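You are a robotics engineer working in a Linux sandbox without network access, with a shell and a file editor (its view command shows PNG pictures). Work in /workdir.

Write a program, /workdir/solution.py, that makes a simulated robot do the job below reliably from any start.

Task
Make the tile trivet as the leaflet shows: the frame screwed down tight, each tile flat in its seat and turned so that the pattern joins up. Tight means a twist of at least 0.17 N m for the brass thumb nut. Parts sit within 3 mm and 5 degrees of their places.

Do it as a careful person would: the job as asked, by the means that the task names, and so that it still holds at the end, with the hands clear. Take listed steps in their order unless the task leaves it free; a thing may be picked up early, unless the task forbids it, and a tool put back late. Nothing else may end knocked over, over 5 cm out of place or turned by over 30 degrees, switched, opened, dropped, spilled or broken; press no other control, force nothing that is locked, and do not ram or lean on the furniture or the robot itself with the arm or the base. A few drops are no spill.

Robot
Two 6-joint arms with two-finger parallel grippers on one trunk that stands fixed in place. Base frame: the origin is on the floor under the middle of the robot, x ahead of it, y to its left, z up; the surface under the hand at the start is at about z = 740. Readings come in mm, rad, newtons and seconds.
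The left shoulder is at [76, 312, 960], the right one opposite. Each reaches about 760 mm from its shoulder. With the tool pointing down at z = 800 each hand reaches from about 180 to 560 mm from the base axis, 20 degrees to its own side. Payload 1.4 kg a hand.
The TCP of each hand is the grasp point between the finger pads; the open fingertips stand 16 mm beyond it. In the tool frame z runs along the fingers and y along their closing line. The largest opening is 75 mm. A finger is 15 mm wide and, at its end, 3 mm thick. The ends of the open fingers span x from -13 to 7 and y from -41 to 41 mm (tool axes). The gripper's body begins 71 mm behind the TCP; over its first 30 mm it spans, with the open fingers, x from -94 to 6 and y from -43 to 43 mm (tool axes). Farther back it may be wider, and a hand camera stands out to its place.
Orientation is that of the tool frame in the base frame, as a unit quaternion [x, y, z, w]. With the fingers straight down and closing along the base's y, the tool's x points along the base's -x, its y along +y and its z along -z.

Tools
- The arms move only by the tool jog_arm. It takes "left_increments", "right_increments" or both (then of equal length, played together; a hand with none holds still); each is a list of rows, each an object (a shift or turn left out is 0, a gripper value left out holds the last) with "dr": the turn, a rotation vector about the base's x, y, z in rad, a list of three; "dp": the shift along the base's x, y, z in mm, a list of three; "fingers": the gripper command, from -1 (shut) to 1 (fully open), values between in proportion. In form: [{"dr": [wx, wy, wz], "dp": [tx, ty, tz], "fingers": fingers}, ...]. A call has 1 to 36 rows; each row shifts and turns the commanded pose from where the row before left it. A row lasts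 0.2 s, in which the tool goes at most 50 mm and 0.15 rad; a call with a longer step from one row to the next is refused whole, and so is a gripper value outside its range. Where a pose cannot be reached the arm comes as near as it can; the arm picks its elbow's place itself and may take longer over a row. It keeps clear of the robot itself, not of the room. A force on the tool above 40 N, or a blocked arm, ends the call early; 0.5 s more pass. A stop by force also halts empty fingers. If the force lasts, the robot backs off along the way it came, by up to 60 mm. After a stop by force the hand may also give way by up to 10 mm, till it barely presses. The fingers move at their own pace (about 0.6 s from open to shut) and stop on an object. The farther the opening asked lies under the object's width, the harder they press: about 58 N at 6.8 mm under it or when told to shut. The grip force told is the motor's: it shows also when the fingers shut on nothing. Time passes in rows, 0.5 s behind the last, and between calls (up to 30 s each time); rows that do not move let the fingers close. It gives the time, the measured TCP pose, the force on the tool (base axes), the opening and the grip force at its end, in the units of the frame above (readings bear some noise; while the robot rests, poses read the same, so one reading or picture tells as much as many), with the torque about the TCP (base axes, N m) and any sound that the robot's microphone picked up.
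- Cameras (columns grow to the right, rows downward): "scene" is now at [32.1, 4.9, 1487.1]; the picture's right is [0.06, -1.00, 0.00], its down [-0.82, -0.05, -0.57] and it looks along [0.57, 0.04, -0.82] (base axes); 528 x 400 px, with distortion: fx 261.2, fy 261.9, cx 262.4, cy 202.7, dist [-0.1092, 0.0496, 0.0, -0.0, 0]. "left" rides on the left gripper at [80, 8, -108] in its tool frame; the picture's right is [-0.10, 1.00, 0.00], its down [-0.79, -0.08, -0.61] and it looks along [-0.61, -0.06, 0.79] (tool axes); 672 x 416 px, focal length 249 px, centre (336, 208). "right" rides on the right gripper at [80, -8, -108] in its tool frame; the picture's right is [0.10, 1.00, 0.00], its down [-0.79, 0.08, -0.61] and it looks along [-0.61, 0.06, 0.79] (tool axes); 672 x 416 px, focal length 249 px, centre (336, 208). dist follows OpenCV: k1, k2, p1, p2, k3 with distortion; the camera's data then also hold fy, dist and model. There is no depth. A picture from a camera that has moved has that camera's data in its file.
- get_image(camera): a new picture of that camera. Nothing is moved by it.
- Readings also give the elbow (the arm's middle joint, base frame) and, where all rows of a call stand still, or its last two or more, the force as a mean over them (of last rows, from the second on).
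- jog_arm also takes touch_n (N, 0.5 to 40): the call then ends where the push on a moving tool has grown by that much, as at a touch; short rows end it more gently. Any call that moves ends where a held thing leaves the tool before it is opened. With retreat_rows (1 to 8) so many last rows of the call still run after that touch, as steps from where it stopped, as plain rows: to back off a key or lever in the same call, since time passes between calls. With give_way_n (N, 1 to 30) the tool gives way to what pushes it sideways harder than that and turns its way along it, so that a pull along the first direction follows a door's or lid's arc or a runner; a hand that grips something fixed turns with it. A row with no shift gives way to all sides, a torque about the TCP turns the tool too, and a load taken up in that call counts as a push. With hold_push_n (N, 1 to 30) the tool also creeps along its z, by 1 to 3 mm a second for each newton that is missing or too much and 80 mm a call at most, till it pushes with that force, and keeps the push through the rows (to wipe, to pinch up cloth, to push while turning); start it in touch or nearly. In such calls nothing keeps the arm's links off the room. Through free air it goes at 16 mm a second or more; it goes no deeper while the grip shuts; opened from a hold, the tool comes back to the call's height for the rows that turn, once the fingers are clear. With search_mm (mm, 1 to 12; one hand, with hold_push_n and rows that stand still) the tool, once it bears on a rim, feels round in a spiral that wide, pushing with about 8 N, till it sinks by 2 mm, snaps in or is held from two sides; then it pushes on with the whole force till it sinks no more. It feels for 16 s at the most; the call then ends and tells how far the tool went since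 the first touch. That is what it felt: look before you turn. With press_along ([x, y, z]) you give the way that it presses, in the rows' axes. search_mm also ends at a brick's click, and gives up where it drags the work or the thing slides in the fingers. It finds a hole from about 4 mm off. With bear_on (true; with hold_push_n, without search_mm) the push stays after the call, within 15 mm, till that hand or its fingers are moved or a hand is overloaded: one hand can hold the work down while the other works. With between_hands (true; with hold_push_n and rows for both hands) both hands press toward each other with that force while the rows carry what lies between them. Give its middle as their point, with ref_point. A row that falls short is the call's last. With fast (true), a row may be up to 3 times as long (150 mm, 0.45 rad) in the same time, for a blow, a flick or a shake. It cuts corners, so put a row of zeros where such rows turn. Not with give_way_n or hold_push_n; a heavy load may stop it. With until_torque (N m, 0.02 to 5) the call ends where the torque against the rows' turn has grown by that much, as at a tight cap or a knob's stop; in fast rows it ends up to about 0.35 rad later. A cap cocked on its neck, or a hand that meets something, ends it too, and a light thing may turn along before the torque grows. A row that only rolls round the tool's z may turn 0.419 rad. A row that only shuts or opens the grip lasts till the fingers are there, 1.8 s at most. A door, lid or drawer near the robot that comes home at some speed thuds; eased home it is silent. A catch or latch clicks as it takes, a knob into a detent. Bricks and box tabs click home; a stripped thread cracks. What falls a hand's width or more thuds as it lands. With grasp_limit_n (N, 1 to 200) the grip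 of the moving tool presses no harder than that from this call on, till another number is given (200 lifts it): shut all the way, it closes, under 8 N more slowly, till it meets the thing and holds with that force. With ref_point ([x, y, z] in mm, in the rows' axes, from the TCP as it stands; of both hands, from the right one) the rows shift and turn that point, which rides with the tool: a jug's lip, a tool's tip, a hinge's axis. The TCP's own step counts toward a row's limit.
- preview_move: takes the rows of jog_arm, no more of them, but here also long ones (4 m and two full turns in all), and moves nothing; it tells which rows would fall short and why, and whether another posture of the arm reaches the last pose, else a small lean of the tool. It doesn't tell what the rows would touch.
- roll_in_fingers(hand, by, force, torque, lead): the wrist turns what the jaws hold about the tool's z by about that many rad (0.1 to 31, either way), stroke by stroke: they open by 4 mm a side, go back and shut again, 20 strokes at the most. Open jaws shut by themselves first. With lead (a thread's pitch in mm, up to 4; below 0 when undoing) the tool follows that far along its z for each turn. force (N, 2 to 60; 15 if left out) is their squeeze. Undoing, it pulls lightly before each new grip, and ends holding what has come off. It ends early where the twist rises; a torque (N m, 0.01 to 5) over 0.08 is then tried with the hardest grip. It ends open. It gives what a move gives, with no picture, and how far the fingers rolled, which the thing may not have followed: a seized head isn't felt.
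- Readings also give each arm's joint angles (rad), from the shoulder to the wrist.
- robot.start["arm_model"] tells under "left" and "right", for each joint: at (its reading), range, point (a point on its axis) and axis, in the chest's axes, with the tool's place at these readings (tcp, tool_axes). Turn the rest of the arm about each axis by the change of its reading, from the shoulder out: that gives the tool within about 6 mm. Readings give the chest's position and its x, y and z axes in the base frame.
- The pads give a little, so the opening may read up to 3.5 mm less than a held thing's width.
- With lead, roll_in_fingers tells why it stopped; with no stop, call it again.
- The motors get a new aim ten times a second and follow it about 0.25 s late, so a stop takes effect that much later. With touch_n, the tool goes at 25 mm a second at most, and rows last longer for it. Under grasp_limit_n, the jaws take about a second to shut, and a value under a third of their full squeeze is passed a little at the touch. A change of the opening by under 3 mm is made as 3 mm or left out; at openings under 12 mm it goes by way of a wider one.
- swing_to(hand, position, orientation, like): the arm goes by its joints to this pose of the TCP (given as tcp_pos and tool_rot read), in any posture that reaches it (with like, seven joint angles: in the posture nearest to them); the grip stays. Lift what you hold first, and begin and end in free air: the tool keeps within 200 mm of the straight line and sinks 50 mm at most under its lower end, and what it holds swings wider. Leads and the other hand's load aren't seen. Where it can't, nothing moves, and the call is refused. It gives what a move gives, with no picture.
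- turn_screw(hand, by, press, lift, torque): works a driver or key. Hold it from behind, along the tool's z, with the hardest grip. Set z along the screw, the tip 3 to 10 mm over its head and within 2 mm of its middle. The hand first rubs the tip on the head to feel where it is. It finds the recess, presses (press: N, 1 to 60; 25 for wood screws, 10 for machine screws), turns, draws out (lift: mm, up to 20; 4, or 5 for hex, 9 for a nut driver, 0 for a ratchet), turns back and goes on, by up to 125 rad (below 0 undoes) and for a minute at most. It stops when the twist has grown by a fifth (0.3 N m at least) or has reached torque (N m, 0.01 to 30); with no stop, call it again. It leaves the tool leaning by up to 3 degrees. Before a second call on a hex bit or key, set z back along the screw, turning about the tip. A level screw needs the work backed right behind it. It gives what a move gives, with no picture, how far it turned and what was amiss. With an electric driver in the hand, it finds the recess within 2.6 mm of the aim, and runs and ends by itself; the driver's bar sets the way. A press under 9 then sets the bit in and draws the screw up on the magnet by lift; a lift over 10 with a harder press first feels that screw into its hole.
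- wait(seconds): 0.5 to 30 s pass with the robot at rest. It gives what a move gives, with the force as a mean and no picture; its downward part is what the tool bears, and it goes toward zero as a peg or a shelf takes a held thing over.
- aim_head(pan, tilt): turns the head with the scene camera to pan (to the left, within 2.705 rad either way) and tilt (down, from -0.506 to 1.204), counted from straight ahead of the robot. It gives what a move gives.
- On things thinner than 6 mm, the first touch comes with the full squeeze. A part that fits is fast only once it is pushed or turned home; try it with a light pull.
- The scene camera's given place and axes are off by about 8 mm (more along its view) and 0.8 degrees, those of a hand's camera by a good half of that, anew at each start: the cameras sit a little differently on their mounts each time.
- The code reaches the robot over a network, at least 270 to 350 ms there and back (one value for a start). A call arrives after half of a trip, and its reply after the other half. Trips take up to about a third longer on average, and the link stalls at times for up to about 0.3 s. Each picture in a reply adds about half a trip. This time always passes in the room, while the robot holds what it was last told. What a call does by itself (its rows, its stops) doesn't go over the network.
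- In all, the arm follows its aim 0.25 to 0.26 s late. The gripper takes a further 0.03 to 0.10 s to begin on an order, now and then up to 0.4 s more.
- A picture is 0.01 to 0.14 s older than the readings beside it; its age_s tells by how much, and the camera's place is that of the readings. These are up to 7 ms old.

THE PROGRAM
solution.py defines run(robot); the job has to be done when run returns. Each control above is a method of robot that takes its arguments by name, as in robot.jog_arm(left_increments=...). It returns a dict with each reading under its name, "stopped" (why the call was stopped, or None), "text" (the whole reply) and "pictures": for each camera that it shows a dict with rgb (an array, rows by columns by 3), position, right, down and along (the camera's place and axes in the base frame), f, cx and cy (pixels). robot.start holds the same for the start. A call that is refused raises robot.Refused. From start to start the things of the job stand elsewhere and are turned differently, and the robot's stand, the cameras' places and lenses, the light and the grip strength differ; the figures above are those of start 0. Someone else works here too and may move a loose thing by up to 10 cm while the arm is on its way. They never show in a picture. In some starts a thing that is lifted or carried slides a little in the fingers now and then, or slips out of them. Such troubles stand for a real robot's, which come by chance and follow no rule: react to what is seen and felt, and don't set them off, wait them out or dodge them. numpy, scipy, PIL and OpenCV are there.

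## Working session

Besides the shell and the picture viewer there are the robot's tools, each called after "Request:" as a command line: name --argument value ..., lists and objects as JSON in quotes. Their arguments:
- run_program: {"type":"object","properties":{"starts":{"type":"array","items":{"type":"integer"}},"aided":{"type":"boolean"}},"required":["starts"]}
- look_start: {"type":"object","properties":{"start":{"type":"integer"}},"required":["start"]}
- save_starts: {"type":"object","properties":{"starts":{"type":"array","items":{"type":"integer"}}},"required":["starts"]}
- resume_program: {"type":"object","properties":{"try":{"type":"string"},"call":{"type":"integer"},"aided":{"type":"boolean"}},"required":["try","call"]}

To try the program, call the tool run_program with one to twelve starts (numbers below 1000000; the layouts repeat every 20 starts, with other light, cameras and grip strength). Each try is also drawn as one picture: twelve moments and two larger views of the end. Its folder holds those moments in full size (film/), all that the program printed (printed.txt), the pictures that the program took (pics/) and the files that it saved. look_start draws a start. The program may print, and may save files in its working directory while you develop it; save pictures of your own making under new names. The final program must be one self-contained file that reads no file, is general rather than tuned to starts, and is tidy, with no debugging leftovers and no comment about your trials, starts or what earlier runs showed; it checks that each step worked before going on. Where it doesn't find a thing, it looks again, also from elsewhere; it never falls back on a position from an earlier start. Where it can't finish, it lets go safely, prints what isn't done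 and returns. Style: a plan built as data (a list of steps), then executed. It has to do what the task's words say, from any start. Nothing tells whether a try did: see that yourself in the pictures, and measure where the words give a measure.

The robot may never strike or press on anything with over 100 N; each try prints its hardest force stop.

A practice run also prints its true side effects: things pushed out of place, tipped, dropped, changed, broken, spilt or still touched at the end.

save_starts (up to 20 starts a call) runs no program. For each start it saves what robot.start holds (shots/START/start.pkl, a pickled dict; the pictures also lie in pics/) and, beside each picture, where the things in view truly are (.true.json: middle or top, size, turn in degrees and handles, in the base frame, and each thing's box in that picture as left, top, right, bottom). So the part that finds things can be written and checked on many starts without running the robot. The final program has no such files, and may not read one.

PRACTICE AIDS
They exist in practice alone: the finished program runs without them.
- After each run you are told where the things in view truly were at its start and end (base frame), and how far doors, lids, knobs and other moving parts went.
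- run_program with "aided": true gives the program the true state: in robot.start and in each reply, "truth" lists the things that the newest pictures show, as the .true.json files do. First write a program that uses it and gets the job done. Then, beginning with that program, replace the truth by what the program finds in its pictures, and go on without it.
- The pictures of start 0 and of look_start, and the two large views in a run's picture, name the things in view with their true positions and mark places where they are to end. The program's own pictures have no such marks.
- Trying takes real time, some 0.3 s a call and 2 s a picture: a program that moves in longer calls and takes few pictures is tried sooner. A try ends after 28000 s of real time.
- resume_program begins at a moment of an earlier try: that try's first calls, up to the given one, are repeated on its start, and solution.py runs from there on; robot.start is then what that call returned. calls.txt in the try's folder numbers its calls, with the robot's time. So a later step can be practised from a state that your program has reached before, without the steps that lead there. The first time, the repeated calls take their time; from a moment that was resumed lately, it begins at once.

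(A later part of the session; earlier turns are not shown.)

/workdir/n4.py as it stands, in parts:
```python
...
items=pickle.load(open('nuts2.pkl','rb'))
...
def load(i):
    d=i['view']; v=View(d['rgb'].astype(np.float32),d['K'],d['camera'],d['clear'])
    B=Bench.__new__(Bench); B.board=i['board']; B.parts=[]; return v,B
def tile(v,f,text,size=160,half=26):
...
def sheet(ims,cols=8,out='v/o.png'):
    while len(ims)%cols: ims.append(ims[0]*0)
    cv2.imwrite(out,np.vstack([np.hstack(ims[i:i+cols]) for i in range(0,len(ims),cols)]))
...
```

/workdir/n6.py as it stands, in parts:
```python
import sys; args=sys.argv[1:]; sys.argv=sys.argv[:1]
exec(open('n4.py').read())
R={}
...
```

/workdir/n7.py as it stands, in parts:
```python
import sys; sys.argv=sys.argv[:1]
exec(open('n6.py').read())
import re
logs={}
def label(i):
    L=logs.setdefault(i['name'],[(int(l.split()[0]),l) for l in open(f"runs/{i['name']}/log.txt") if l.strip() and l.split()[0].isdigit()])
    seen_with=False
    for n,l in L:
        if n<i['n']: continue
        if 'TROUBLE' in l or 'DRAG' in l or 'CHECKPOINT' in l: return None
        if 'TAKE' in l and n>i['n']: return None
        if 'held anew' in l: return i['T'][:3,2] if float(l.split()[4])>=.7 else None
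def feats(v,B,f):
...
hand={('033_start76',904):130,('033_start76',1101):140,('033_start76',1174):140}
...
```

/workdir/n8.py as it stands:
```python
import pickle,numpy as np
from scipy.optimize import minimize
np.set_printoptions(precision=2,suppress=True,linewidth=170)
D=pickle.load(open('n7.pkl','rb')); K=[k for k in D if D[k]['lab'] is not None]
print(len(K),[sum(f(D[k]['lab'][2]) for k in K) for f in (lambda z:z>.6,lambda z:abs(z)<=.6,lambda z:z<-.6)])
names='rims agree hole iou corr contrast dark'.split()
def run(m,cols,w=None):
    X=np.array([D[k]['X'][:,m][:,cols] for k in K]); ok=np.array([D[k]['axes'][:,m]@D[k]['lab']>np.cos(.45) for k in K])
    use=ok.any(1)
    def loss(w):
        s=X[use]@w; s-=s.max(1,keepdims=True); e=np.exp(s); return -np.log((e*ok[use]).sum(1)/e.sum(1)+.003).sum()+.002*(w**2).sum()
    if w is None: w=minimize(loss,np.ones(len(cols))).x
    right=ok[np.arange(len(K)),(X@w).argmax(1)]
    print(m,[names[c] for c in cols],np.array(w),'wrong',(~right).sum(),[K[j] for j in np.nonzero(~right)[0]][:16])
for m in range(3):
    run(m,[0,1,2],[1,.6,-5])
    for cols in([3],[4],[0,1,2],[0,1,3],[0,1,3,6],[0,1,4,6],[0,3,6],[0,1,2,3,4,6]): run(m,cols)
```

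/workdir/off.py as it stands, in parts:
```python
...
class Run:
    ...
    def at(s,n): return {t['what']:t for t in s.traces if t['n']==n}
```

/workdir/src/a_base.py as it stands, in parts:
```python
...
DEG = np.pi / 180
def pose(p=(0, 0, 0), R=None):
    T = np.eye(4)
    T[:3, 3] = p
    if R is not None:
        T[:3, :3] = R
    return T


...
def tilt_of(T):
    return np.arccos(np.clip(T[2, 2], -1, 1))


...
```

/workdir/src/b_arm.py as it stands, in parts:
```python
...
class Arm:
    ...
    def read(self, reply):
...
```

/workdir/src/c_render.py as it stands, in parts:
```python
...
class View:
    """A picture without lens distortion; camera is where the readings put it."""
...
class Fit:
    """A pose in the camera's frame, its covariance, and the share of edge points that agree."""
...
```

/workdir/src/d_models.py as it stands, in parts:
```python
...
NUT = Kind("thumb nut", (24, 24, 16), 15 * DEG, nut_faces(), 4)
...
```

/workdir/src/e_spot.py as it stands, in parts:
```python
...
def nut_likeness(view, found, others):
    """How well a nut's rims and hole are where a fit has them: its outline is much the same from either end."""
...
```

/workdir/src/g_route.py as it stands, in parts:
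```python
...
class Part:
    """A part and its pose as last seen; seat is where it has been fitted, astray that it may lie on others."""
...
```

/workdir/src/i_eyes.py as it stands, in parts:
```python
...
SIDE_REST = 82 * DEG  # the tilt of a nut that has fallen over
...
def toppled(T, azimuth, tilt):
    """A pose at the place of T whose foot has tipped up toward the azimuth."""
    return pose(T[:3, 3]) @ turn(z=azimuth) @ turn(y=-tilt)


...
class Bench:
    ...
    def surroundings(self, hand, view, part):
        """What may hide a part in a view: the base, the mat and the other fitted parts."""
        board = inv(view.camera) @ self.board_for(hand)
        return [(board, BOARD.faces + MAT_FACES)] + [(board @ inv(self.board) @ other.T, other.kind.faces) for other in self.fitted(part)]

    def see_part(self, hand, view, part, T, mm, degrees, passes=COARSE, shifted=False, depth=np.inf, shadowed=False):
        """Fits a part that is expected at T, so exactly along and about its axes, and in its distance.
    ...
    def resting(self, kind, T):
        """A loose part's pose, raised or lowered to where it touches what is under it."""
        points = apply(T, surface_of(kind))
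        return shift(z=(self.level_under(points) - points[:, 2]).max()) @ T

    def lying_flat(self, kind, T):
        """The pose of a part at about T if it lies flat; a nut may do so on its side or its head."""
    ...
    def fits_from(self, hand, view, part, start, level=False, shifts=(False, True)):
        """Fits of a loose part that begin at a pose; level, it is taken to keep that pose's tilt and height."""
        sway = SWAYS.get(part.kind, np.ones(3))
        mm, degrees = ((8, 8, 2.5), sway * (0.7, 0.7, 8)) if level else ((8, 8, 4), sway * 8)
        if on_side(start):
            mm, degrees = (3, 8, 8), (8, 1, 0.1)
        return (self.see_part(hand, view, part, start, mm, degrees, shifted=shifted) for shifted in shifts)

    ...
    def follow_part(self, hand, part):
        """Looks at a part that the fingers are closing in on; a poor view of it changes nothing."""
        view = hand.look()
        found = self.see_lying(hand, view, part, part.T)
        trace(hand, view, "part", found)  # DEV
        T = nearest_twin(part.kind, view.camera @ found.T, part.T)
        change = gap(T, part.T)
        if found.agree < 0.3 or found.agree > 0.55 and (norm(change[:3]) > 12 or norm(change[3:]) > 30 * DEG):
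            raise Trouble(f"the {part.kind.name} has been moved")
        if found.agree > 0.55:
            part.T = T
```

View /workdir/v/o.png

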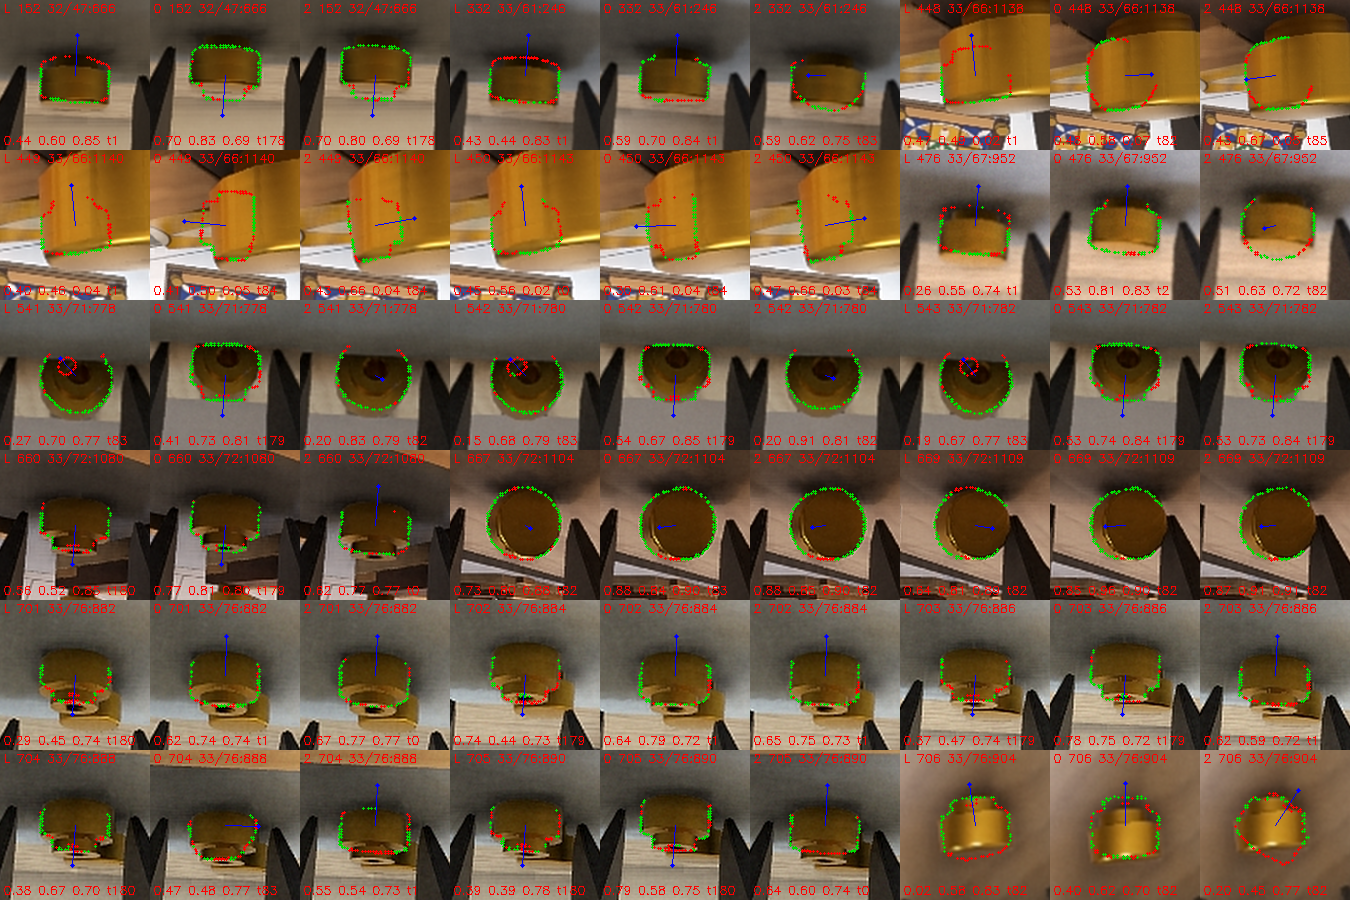

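```bash
cd /workdir && cat > n10.py <<'EOF'
import sys; a10=sys.argv[1:]; sys.argv=sys.argv[:1]
src=open('n7.py').read().split("D={}")[0].replace("exec(open('n6.py').read())","exec(open('n4.py').read())")
exec(src)
def is_inspect(i):
    label(i); L=logs[i['name']]
    same=[l for n,l in L if n==i['n']]
    return not any('tip off' in l for l in same) and not any('has been moved' in l for l in same)
sel=[k for k,i in enumerate(items) if is_inspect(i)]
sel=[k for k in sel if not(items[k]['T'][2,2]>.6 and items[k]['agree']>.85 and k%3)]
half=int(a10[0]); out={}
for k in sel[half::2]:
    i=items[k]; v,B=load(i); part=Part(NUT,i['T']); res=[]; lab=label(i)
    if (i['name'],i['n']) in hand: lab=toppled(np.eye(4),hand[i['name'],i['n']]*DEG,SIDE_REST)[:3,2]
    for p in (0,.6,.8,1):
        row=[]
        for way in [(0,0),(0,np.pi)]+[(a,SIDE_REST) for a in np.arange(16)*np.pi/8]:
            POW=p; vv=View(v.rgb,v.K,v.camera,v.clear).colours_only if p else v
            f=next(B.fits_from(H,vv,part,B.lying_flat(NUT,toppled(i['T'],*way)),shifts=(True,)))
            POW=1; row.append(dict(vars(f),x=feats(v,B,f),axis=(v.camera@f.T)[:3,2]))
        res.append(row)
    out[k]=dict(lab=lab,res=res)
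pickle.dump(out,open(f'n10_{half}.pkl','wb')); print(len(out))
EOF
export OMP_NUM_THREADS=1 OPENBLAS_NUM_THREADS=1; time (timeout 570 python3 -W ignore n10.py 0 & timeout 570 python3 -W ignore n10.py 1; wait)
cat > n11.py <<'EOF'
import sys; a11=sys.argv[1:]; sys.argv=sys.argv[:1]
exec(open('n4.py').read())
np.set_printoptions(precision=2,suppress=True,linewidth=170)
from scipy.optimize import minimize
E={}
for h in (0,1): E.update(pickle.load(open(f'n10_{h}.pkl','rb')))
D={k:dict(lab=e['lab'],X=np.array([[f['x'] for f in row] for row in e['res']]).swapaxes(0,1),axes=np.array([[f['axis'] for f in row] for row in e['res']]).swapaxes(0,1)) for k,e in E.items()}
K=[k for k in sorted(D) if D[k]['lab'] is not None]
exec('names='+open('n8.py').read().split('names=')[1].split('for m in')[0])
def F(k,j,m):
    d=E[k]['res'][m][j]; return Fit(d['T'],d['cov'],d['agree'],d['count'],d['points'],d['hits'])
if not a11:
  print(len(D),len(K),[sum(f(D[k]['lab'][2]) for k in K) for f in (lambda z:z>.6,lambda z:abs(z)<=.6,lambda z:z<-.6)])
  for m in range(4):
    run(m,[0,1,2],[1,.6,-5])
    for cols in([0,1,3],[0,1,3,6],[0,3,6]): run(m,cols)
EOF
python3 n11.py
```

```text
62
62
124 74 [np.int64(44), np.int64(25), np.int64(5)]
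0 ['rims', 'agree', 'hole'] [ 1.   0.6 -5. ] wrong 3 [713, 714, 790]
0 ['rims', 'agree', 'iou'] [22.9   5.29  5.61] wrong 1 [790]
0 ['rims', 'agree', 'iou', 'dark'] [22.98  5.07  5.29  1.63] wrong 1 [790]
0 ['rims', 'iou', 'dark'] [25.82  4.01  2.42] wrong 1 [790]
1 ['rims', 'agree', 'hole'] [ 1.   0.6 -5. ] wrong 3 [706, 713, 790]
1 ['rims', 'agree', 'iou'] [11.12 22.7  22.58] wrong 2 [713, 790]
1 ['rims', 'agree', 'iou', 'dark'] [10.46 23.26 22.96  0.83] wrong 2 [713, 790]
1 ['rims', 'iou', 'dark'] [22.66 29.47 -5.75] wrong 2 [713, 790]
2 ['rims', 'agree', 'hole'] [ 1.   0.6 -5. ] wrong 2 [713, 790]
2 ['rims', 'agree', 'iou'] [15.7  28.56 -5.35] wrong 1 [790]
2 ['rims', 'agree', 'iou', 'dark'] [13.63 30.73 -3.37  3.46] wrong 1 [790]
2 ['rims', 'iou', 'dark'] [28.08  3.78 -4.9 ] wrong 2 [713, 790]
3 ['rims', 'agree', 'hole'] [ 1.   0.6 -5. ] wrong 2 [713, 790]
3 ['rims', 'agree', 'iou'] [17.3  27.5  -2.07] wrong 1 [790]
3 ['rims', 'agree', 'iou', 'dark'] [13.98 30.05  2.57  6.17] wrong 1 [790]
3 ['rims', 'iou', 'dark'] [28.87  3.6  -4.5 ] wrong 2 [713, 790]
real	2m34.774s
user	5m6.449s
sys	0m0.471s
```

```bash
cd /workdir && cat > n12.py <<'EOF'
import sys; a12=sys.argv[1:]; sys.argv=sys.argv[:1]+['x']
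exec(open('n11.py').read())
w=np.array([1,1.2,0,0,0,0,.3]); ims=[]
ks=[k for k in sorted(D) if D[k]['lab'] is None or k in(706,713,714,790)]
p=int(a12[0])
for k in ks[p*27:p*27+27]:
    v,B=load(items[k]); s=D[k]['X']@w
    for m in (0,2,3):
        j=s[:,m].argmax(); f=F(k,j,m); x=D[k]['X'][j,m]
        ims.append(tile(v,f,f"{m} {k} {items[k]['name'][1:3]}/{items[k]['name'][9:]}:{items[k]['n']}|{x[0]:.2f} {x[1]:.2f} {x[3]:.2f} t{tilt_of(v.camera@f.T)/DEG:.0f}",size=144))
sheet(ims,9,f'v/o{p}.png')
EOF
python3 n12.py 0; python3 n12.py 1
```

```text
(no output)
```

View /workdir/v/o0.png

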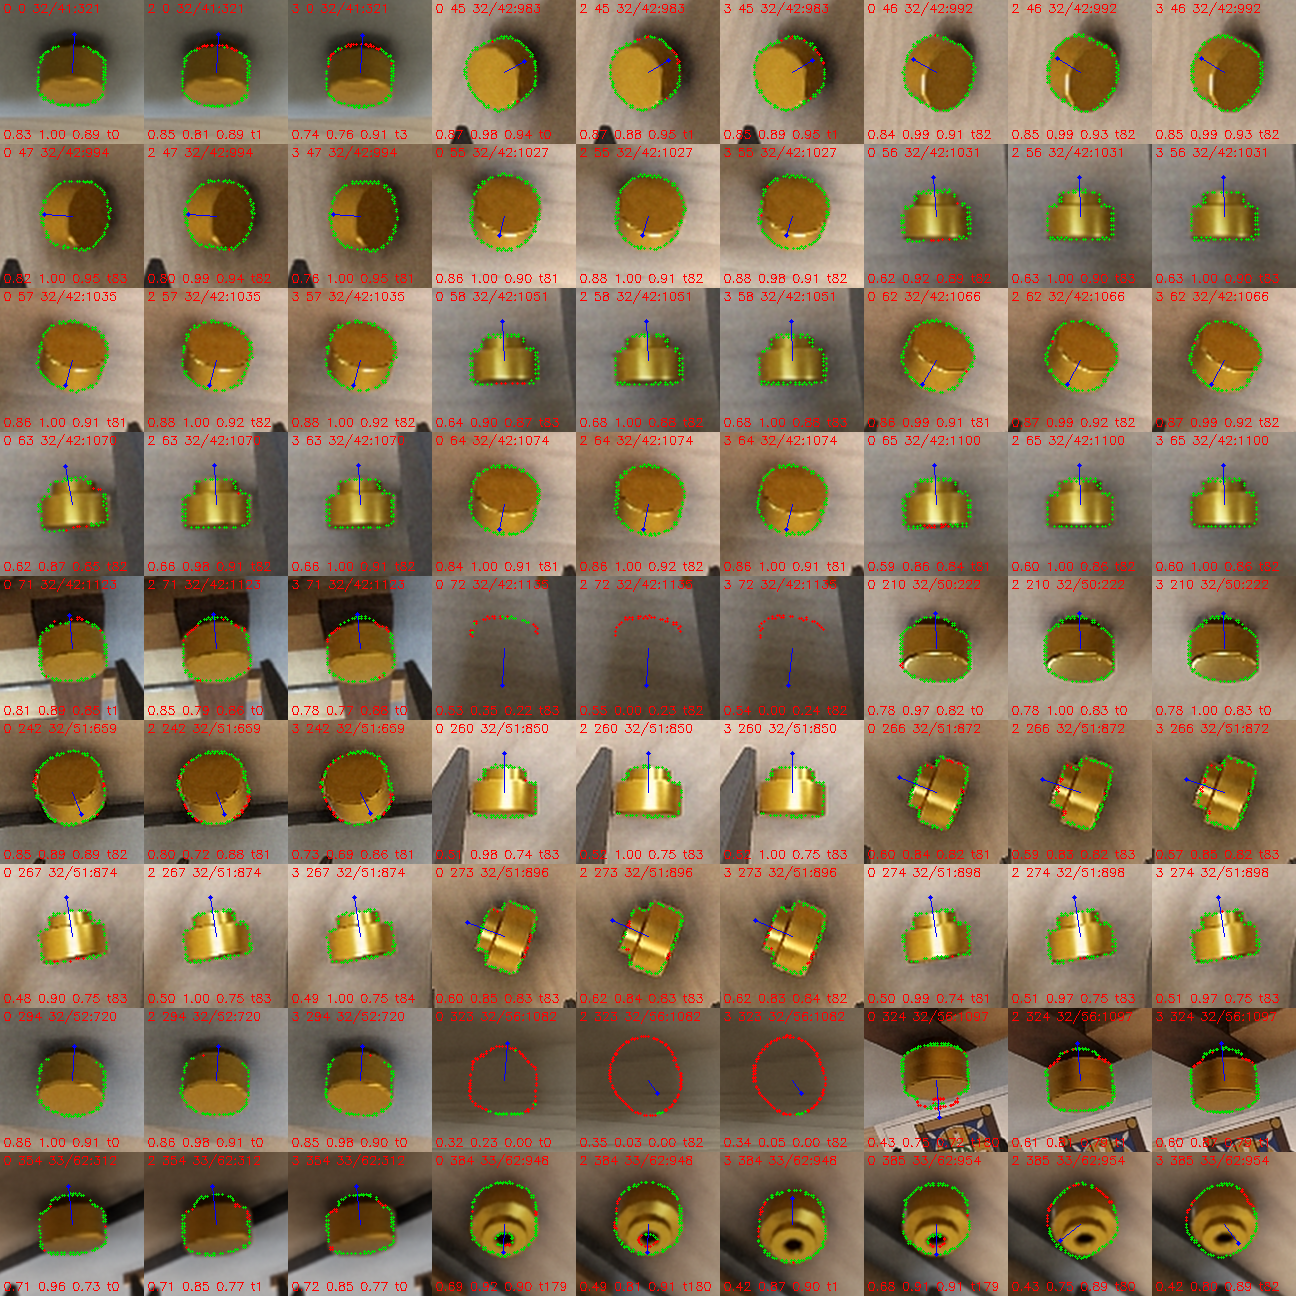

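View /workdir/v/o1.png

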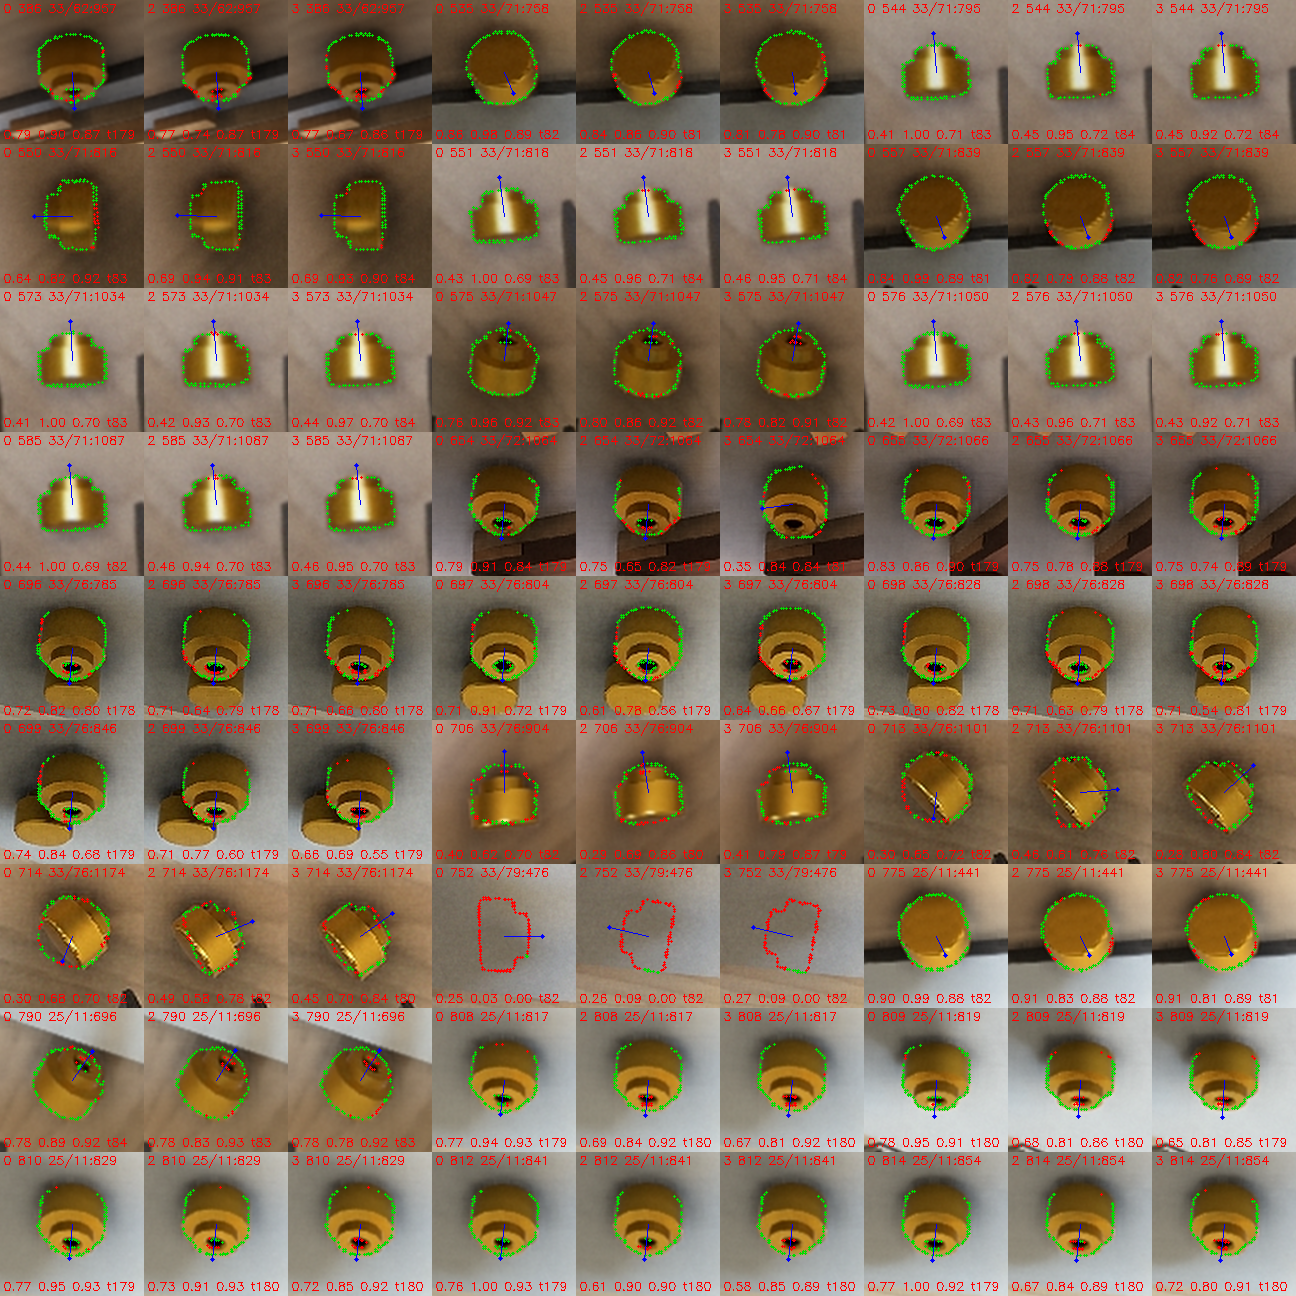

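```bash
cd /workdir && cat > n13.py <<'EOF'
import sys; sys.argv=sys.argv[:1]
exec(open('n4.py').read())
ims=[]
for k,az in ((706,130),(713,140),(714,140)):
    i=items[k]; v,B=load(i); part=Part(NUT,i['T'])
    for flat in (0,1):
      for tilt in (60,70,82,90,98,106,115,125):
        fs=[]
        for a in (az-22,az,az+22):
            f=next(B.fits_from(H,v.colours_only if flat else v,part,B.resting(NUT,toppled(i['T'],a*DEG,tilt*DEG)),shifts=(True,))); f.like=nut_likeness(v,f,B.surroundings(H,v,part)); fs.append(f)
        f=max(fs,key=lambda f:f.agree)
        ims.append(tile(v,f,f'{tilt} z{(v.camera@f.T)[2,3]:.0f}|{f.agree:.2f} {f.like:.2f}'))
sheet(ims)
c=collections.Counter()
for d in glob.glob('runs/03[12]_start*')+glob.glob('runs/025_start*'):
    R=pickle.load(open(d+'/rec.pkl','rb'))
    for call in R['calls']:
        if isinstance(call[2],dict):
            for t in call[2].get('truth') or []:
                if 'nut' in t['name'] and t['centre'][2]<762 and t['tilt']>5: c[d[5:],t['tilt'],t['centre'][2]]+=1
print(sorted(c.items()))
EOF
python3 n13.py
```

```text
[(('025_start11', 27, 753.0), 5), (('025_start11', 82, 751.0), 1163), (('025_start11', 83, 751.0), 2), (('025_start11', 144, 753.0), 4), (('025_start11', 180, 748.0), 97), (('025_start11', 180, 756.0), 1), (('025_start17', 9, 749.0), 49), (('025_start17', 10, 749.0), 1018), (('025_start17', 11, 749.0), 1), (('025_start19', 10, 749.0), 557), (('025_start19', 11, 749.0), 1), (('031_start11', 82, 751.0), 138), (('031_start31', 82, 751.0), 138), (('032_start43', 9, 749.0), 50), (('032_start43', 10, 749.0), 696), (('032_start51', 12, 749.0), 5), (('032_start51', 73, 751.0), 2), (('032_start51', 73, 756.0), 2), (('032_start51', 82, 751.0), 1574), (('032_start51', 83, 751.0), 1), (('032_start51', 84, 751.0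), 1)]
```

View /workdir/v/o.png

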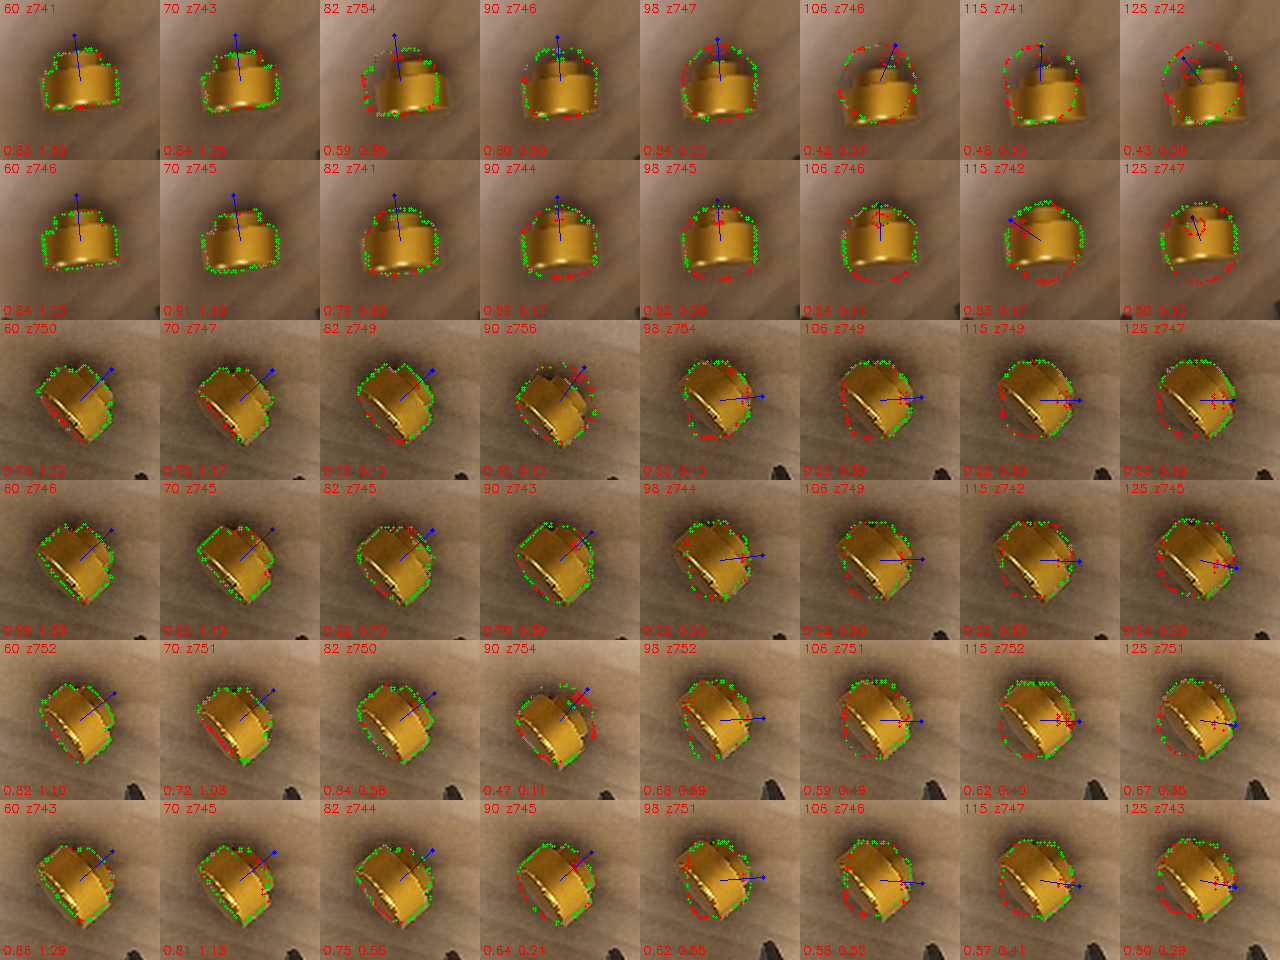

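```bash
cd /workdir && cp src_bak8/c_render.py src/c_render.py && cat > n14.py <<'EOF'
import sys; sys.argv=sys.argv[:1]
exec(open('n4.py').read())
for k,az in ((706,130),(713,140),(714,140)):
    i=items[k]; v,B=load(i); part=Part(NUT,i['T'])
    for tilt in (45,50,55,60,65,70):
        f=B.see_part(H,v,part,B.resting(NUT,toppled(i['T'],az*DEG,tilt*DEG)),(5,8,8),(8,6,.1),shifted=True)
        print(k,tilt,round(tilt_of(v.camera@f.T)/DEG),round(f.agree,2),round(nut_likeness(v,f,B.surroundings(H,v,part)),2),(v.camera@f.T)[:3,3])
r=Run('033_start76'); t=r.at(894)['held']; h=t['mount']@t['T']
for n in range(895,902):
    c=r.calls[n-1]; print(n,c[0],c[2].get('right_opening'),c[2].get('right_tcp_pos'),round(tilt_of(pose(R=Rotation.from_quat(c[2]['right_tool_rot']).as_matrix())@h)/DEG))
EOF
python3 n14.py; sed -n 60,130p src/f_hand.py
```

```text
706 45 58 0.83 1.24 [344.6  -1.2 727. ]
706 50 61 0.91 1.33 [340.6   4.4 743.4]
706 55 61 0.9 1.33 [340.5   4.5 743.6]
706 60 63 0.86 1.31 [341.3   3.8 739.8]
706 65 57 0.91 1.33 [341.    4.  742.7]
706 70 57 0.85 1.3 [341.3   3.8 741.7]
713 45 56 0.68 1.0 [338.3   7.6 751. ]
713 50 56 0.73 1.03 [338.4   7.7 750.7]
713 55 58 0.68 1.12 [338.8   8.1 749.8]
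713 60 57 0.71 1.05 [338.1   7.6 751.1]
713 65 58 0.69 1.12 [338.7   8.  749.9]
713 70 58 0.69 1.05 [337.8   7.5 751.6]
714 45 55 0.82 1.04 [338.4   7.4 751.6]
714 50 58 0.84 1.13 [339.    8.  750.3]
714 55 57 0.85 1.04 [338.2   7.4 752. ]
714 60 56 0.87 1.09 [338.3   7.4 751.5]
714 65 58 0.86 1.14 [338.6   7.8 751. ]
714 70 58 0.85 1.08 [337.8   7.3 752.4]
895 jog_arm 22.4 [335.0, 5.6, 757.6] 104
896 jog_arm 22.4 [335.5, 5.9, 758.1] 104
            outline = cv2.convexHull(np.float32(view.project(apply(inv(self.mount), points))))
            cv2.fillConvexPoly(fingers, np.int32(np.rint(outline)), 1)
        view.clear &= cv2.dilate(fingers, np.ones((3, 3))) == 0
        return view

    def find_mount(self):
        """Finds the camera's true place from where it sees the open fingers."""
        view, faces = self.picture(), finger_faces(self.opening)
        nominal = inv(self.mount)
        found = fit(view, search(view, nominal, faces, 24, 2), faces, loose_prior(5, 0.5), COARSE, expected=nominal)
        if found.agree < 0.6:
            raise Trouble(f"the {self.name} camera does not show the fingers clearly")
        self.mount = inv(found.T)

    def calibrate(self, board):
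        """Fits the arm's own errors to the sightings of the base."""
        spread = np.r_[np.full(6, 0.03), 0.02, 0.02, 20, 20, 4, np.full(3, 0.004)]
        slack = np.diag(np.r_[np.full(3, 1.0), np.full(3, 0.003)] ** 2)
        weights = [np.linalg.cholesky(np.linalg.inv(found.cov + slack)).T for _, found in self.sightings]

        def mount_for(c):
            return pose(TIP) @ turn(*c[11:]) @ pose(-TIP) @ self.mount

        def errors(x):
            c = x * spread
            return np.concatenate([x] + [weight @ gap(inv(self.true_pose(q, c[:11]) @ mount_for(c)) @ board, found.T)
                                         for weight, (q, found) in zip(weights, self.sightings)])

        best = least_squares(errors, np.zeros(14), loss="soft_l1", f_scale=2).x * spread
        self.calibration = best[:11]
        return mount_for(best)

    def lowest(self, T):
        """The height of the lowest point of the hand and its load at a tool pose."""
        points, radii = hand_points(self.opening)
        heights = apply(T, points)[:, 2] - radii
        if self.held:
            heights = np.r_[heights, apply(T @ self.hold, surface_of(self.held.kind))[:, 2]]
        return heights.min()

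    def raised(self, T):
        """A tool pose lifted till the hand is clear of the bench and, if that helps, of the robot's stand."""
        T = shift(z=max(0.0, SAFE_Z - self.lowest(T))) @ T
        higher = (shift(z=lift) @ T for lift in range(0, 130, 6))
        return next((lifted for lifted in higher if room_from_stand(self.name, self.joints_for(lifted)) > -4), T)

    def reach(self, goal, opening=None, step=12.0):
        self.follow(self.line(self.tool, goal, step), opening)

    def travel(self, goal, opening=None):
        """Up, across above everything on the bench, and down to the goal."""
        start, self.board = self.tool, None
        above_start, above_goal = self.raised(start), self.raised(goal)
        first, last = self.joints_for(above_start), self.joints_for(above_goal)
        count = int(max(np.abs(last - first) / [0.07, 0.07, 0.07, 0.12, 0.12, 0.12])) + 2
        shares = (1 - np.cos(np.linspace(0, np.pi, count + 1)[1:])) / 4 + np.linspace(0, 0.5, count + 1)[1:]
        across = [self.joints_for(self.raised(self.true_pose(first + (last - first) * share))) for share in shares]
        up = self.line(start, above_start, 20) if above_start[2, 3] > start[2, 3] else []
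        down = self.line(above_goal, goal, 15) if above_goal[2, 3] > goal[2, 3] else []
        self.follow(up + across + down, opening, len(up))

    def park(self):
        goal = hand_pose((240, self.parking, 985), 0.3 * SIDE[self.name], 15 * DEG)
        if norm(gap(goal, self.tool)[:3]) > 25:
            self.travel(goal, None if self.held else FULL_OPENING)Traceback (most recent call last):
  File "/workdir/n14.py", line 10, in <module>
    c=r.calls[n-1]; print(n,c[0],c[2].get('right_opening'),c[2].get('right_tcp_pos'),round(tilt_of(pose(R=Rotation.from_quat(c[2]['right_tool_rot']).as_matrix())@h)/DEG))
                                                                                                                             ~~~~^^^^^^^^^^^^^^^^^^
KeyError: 'right_tool_rot'
```

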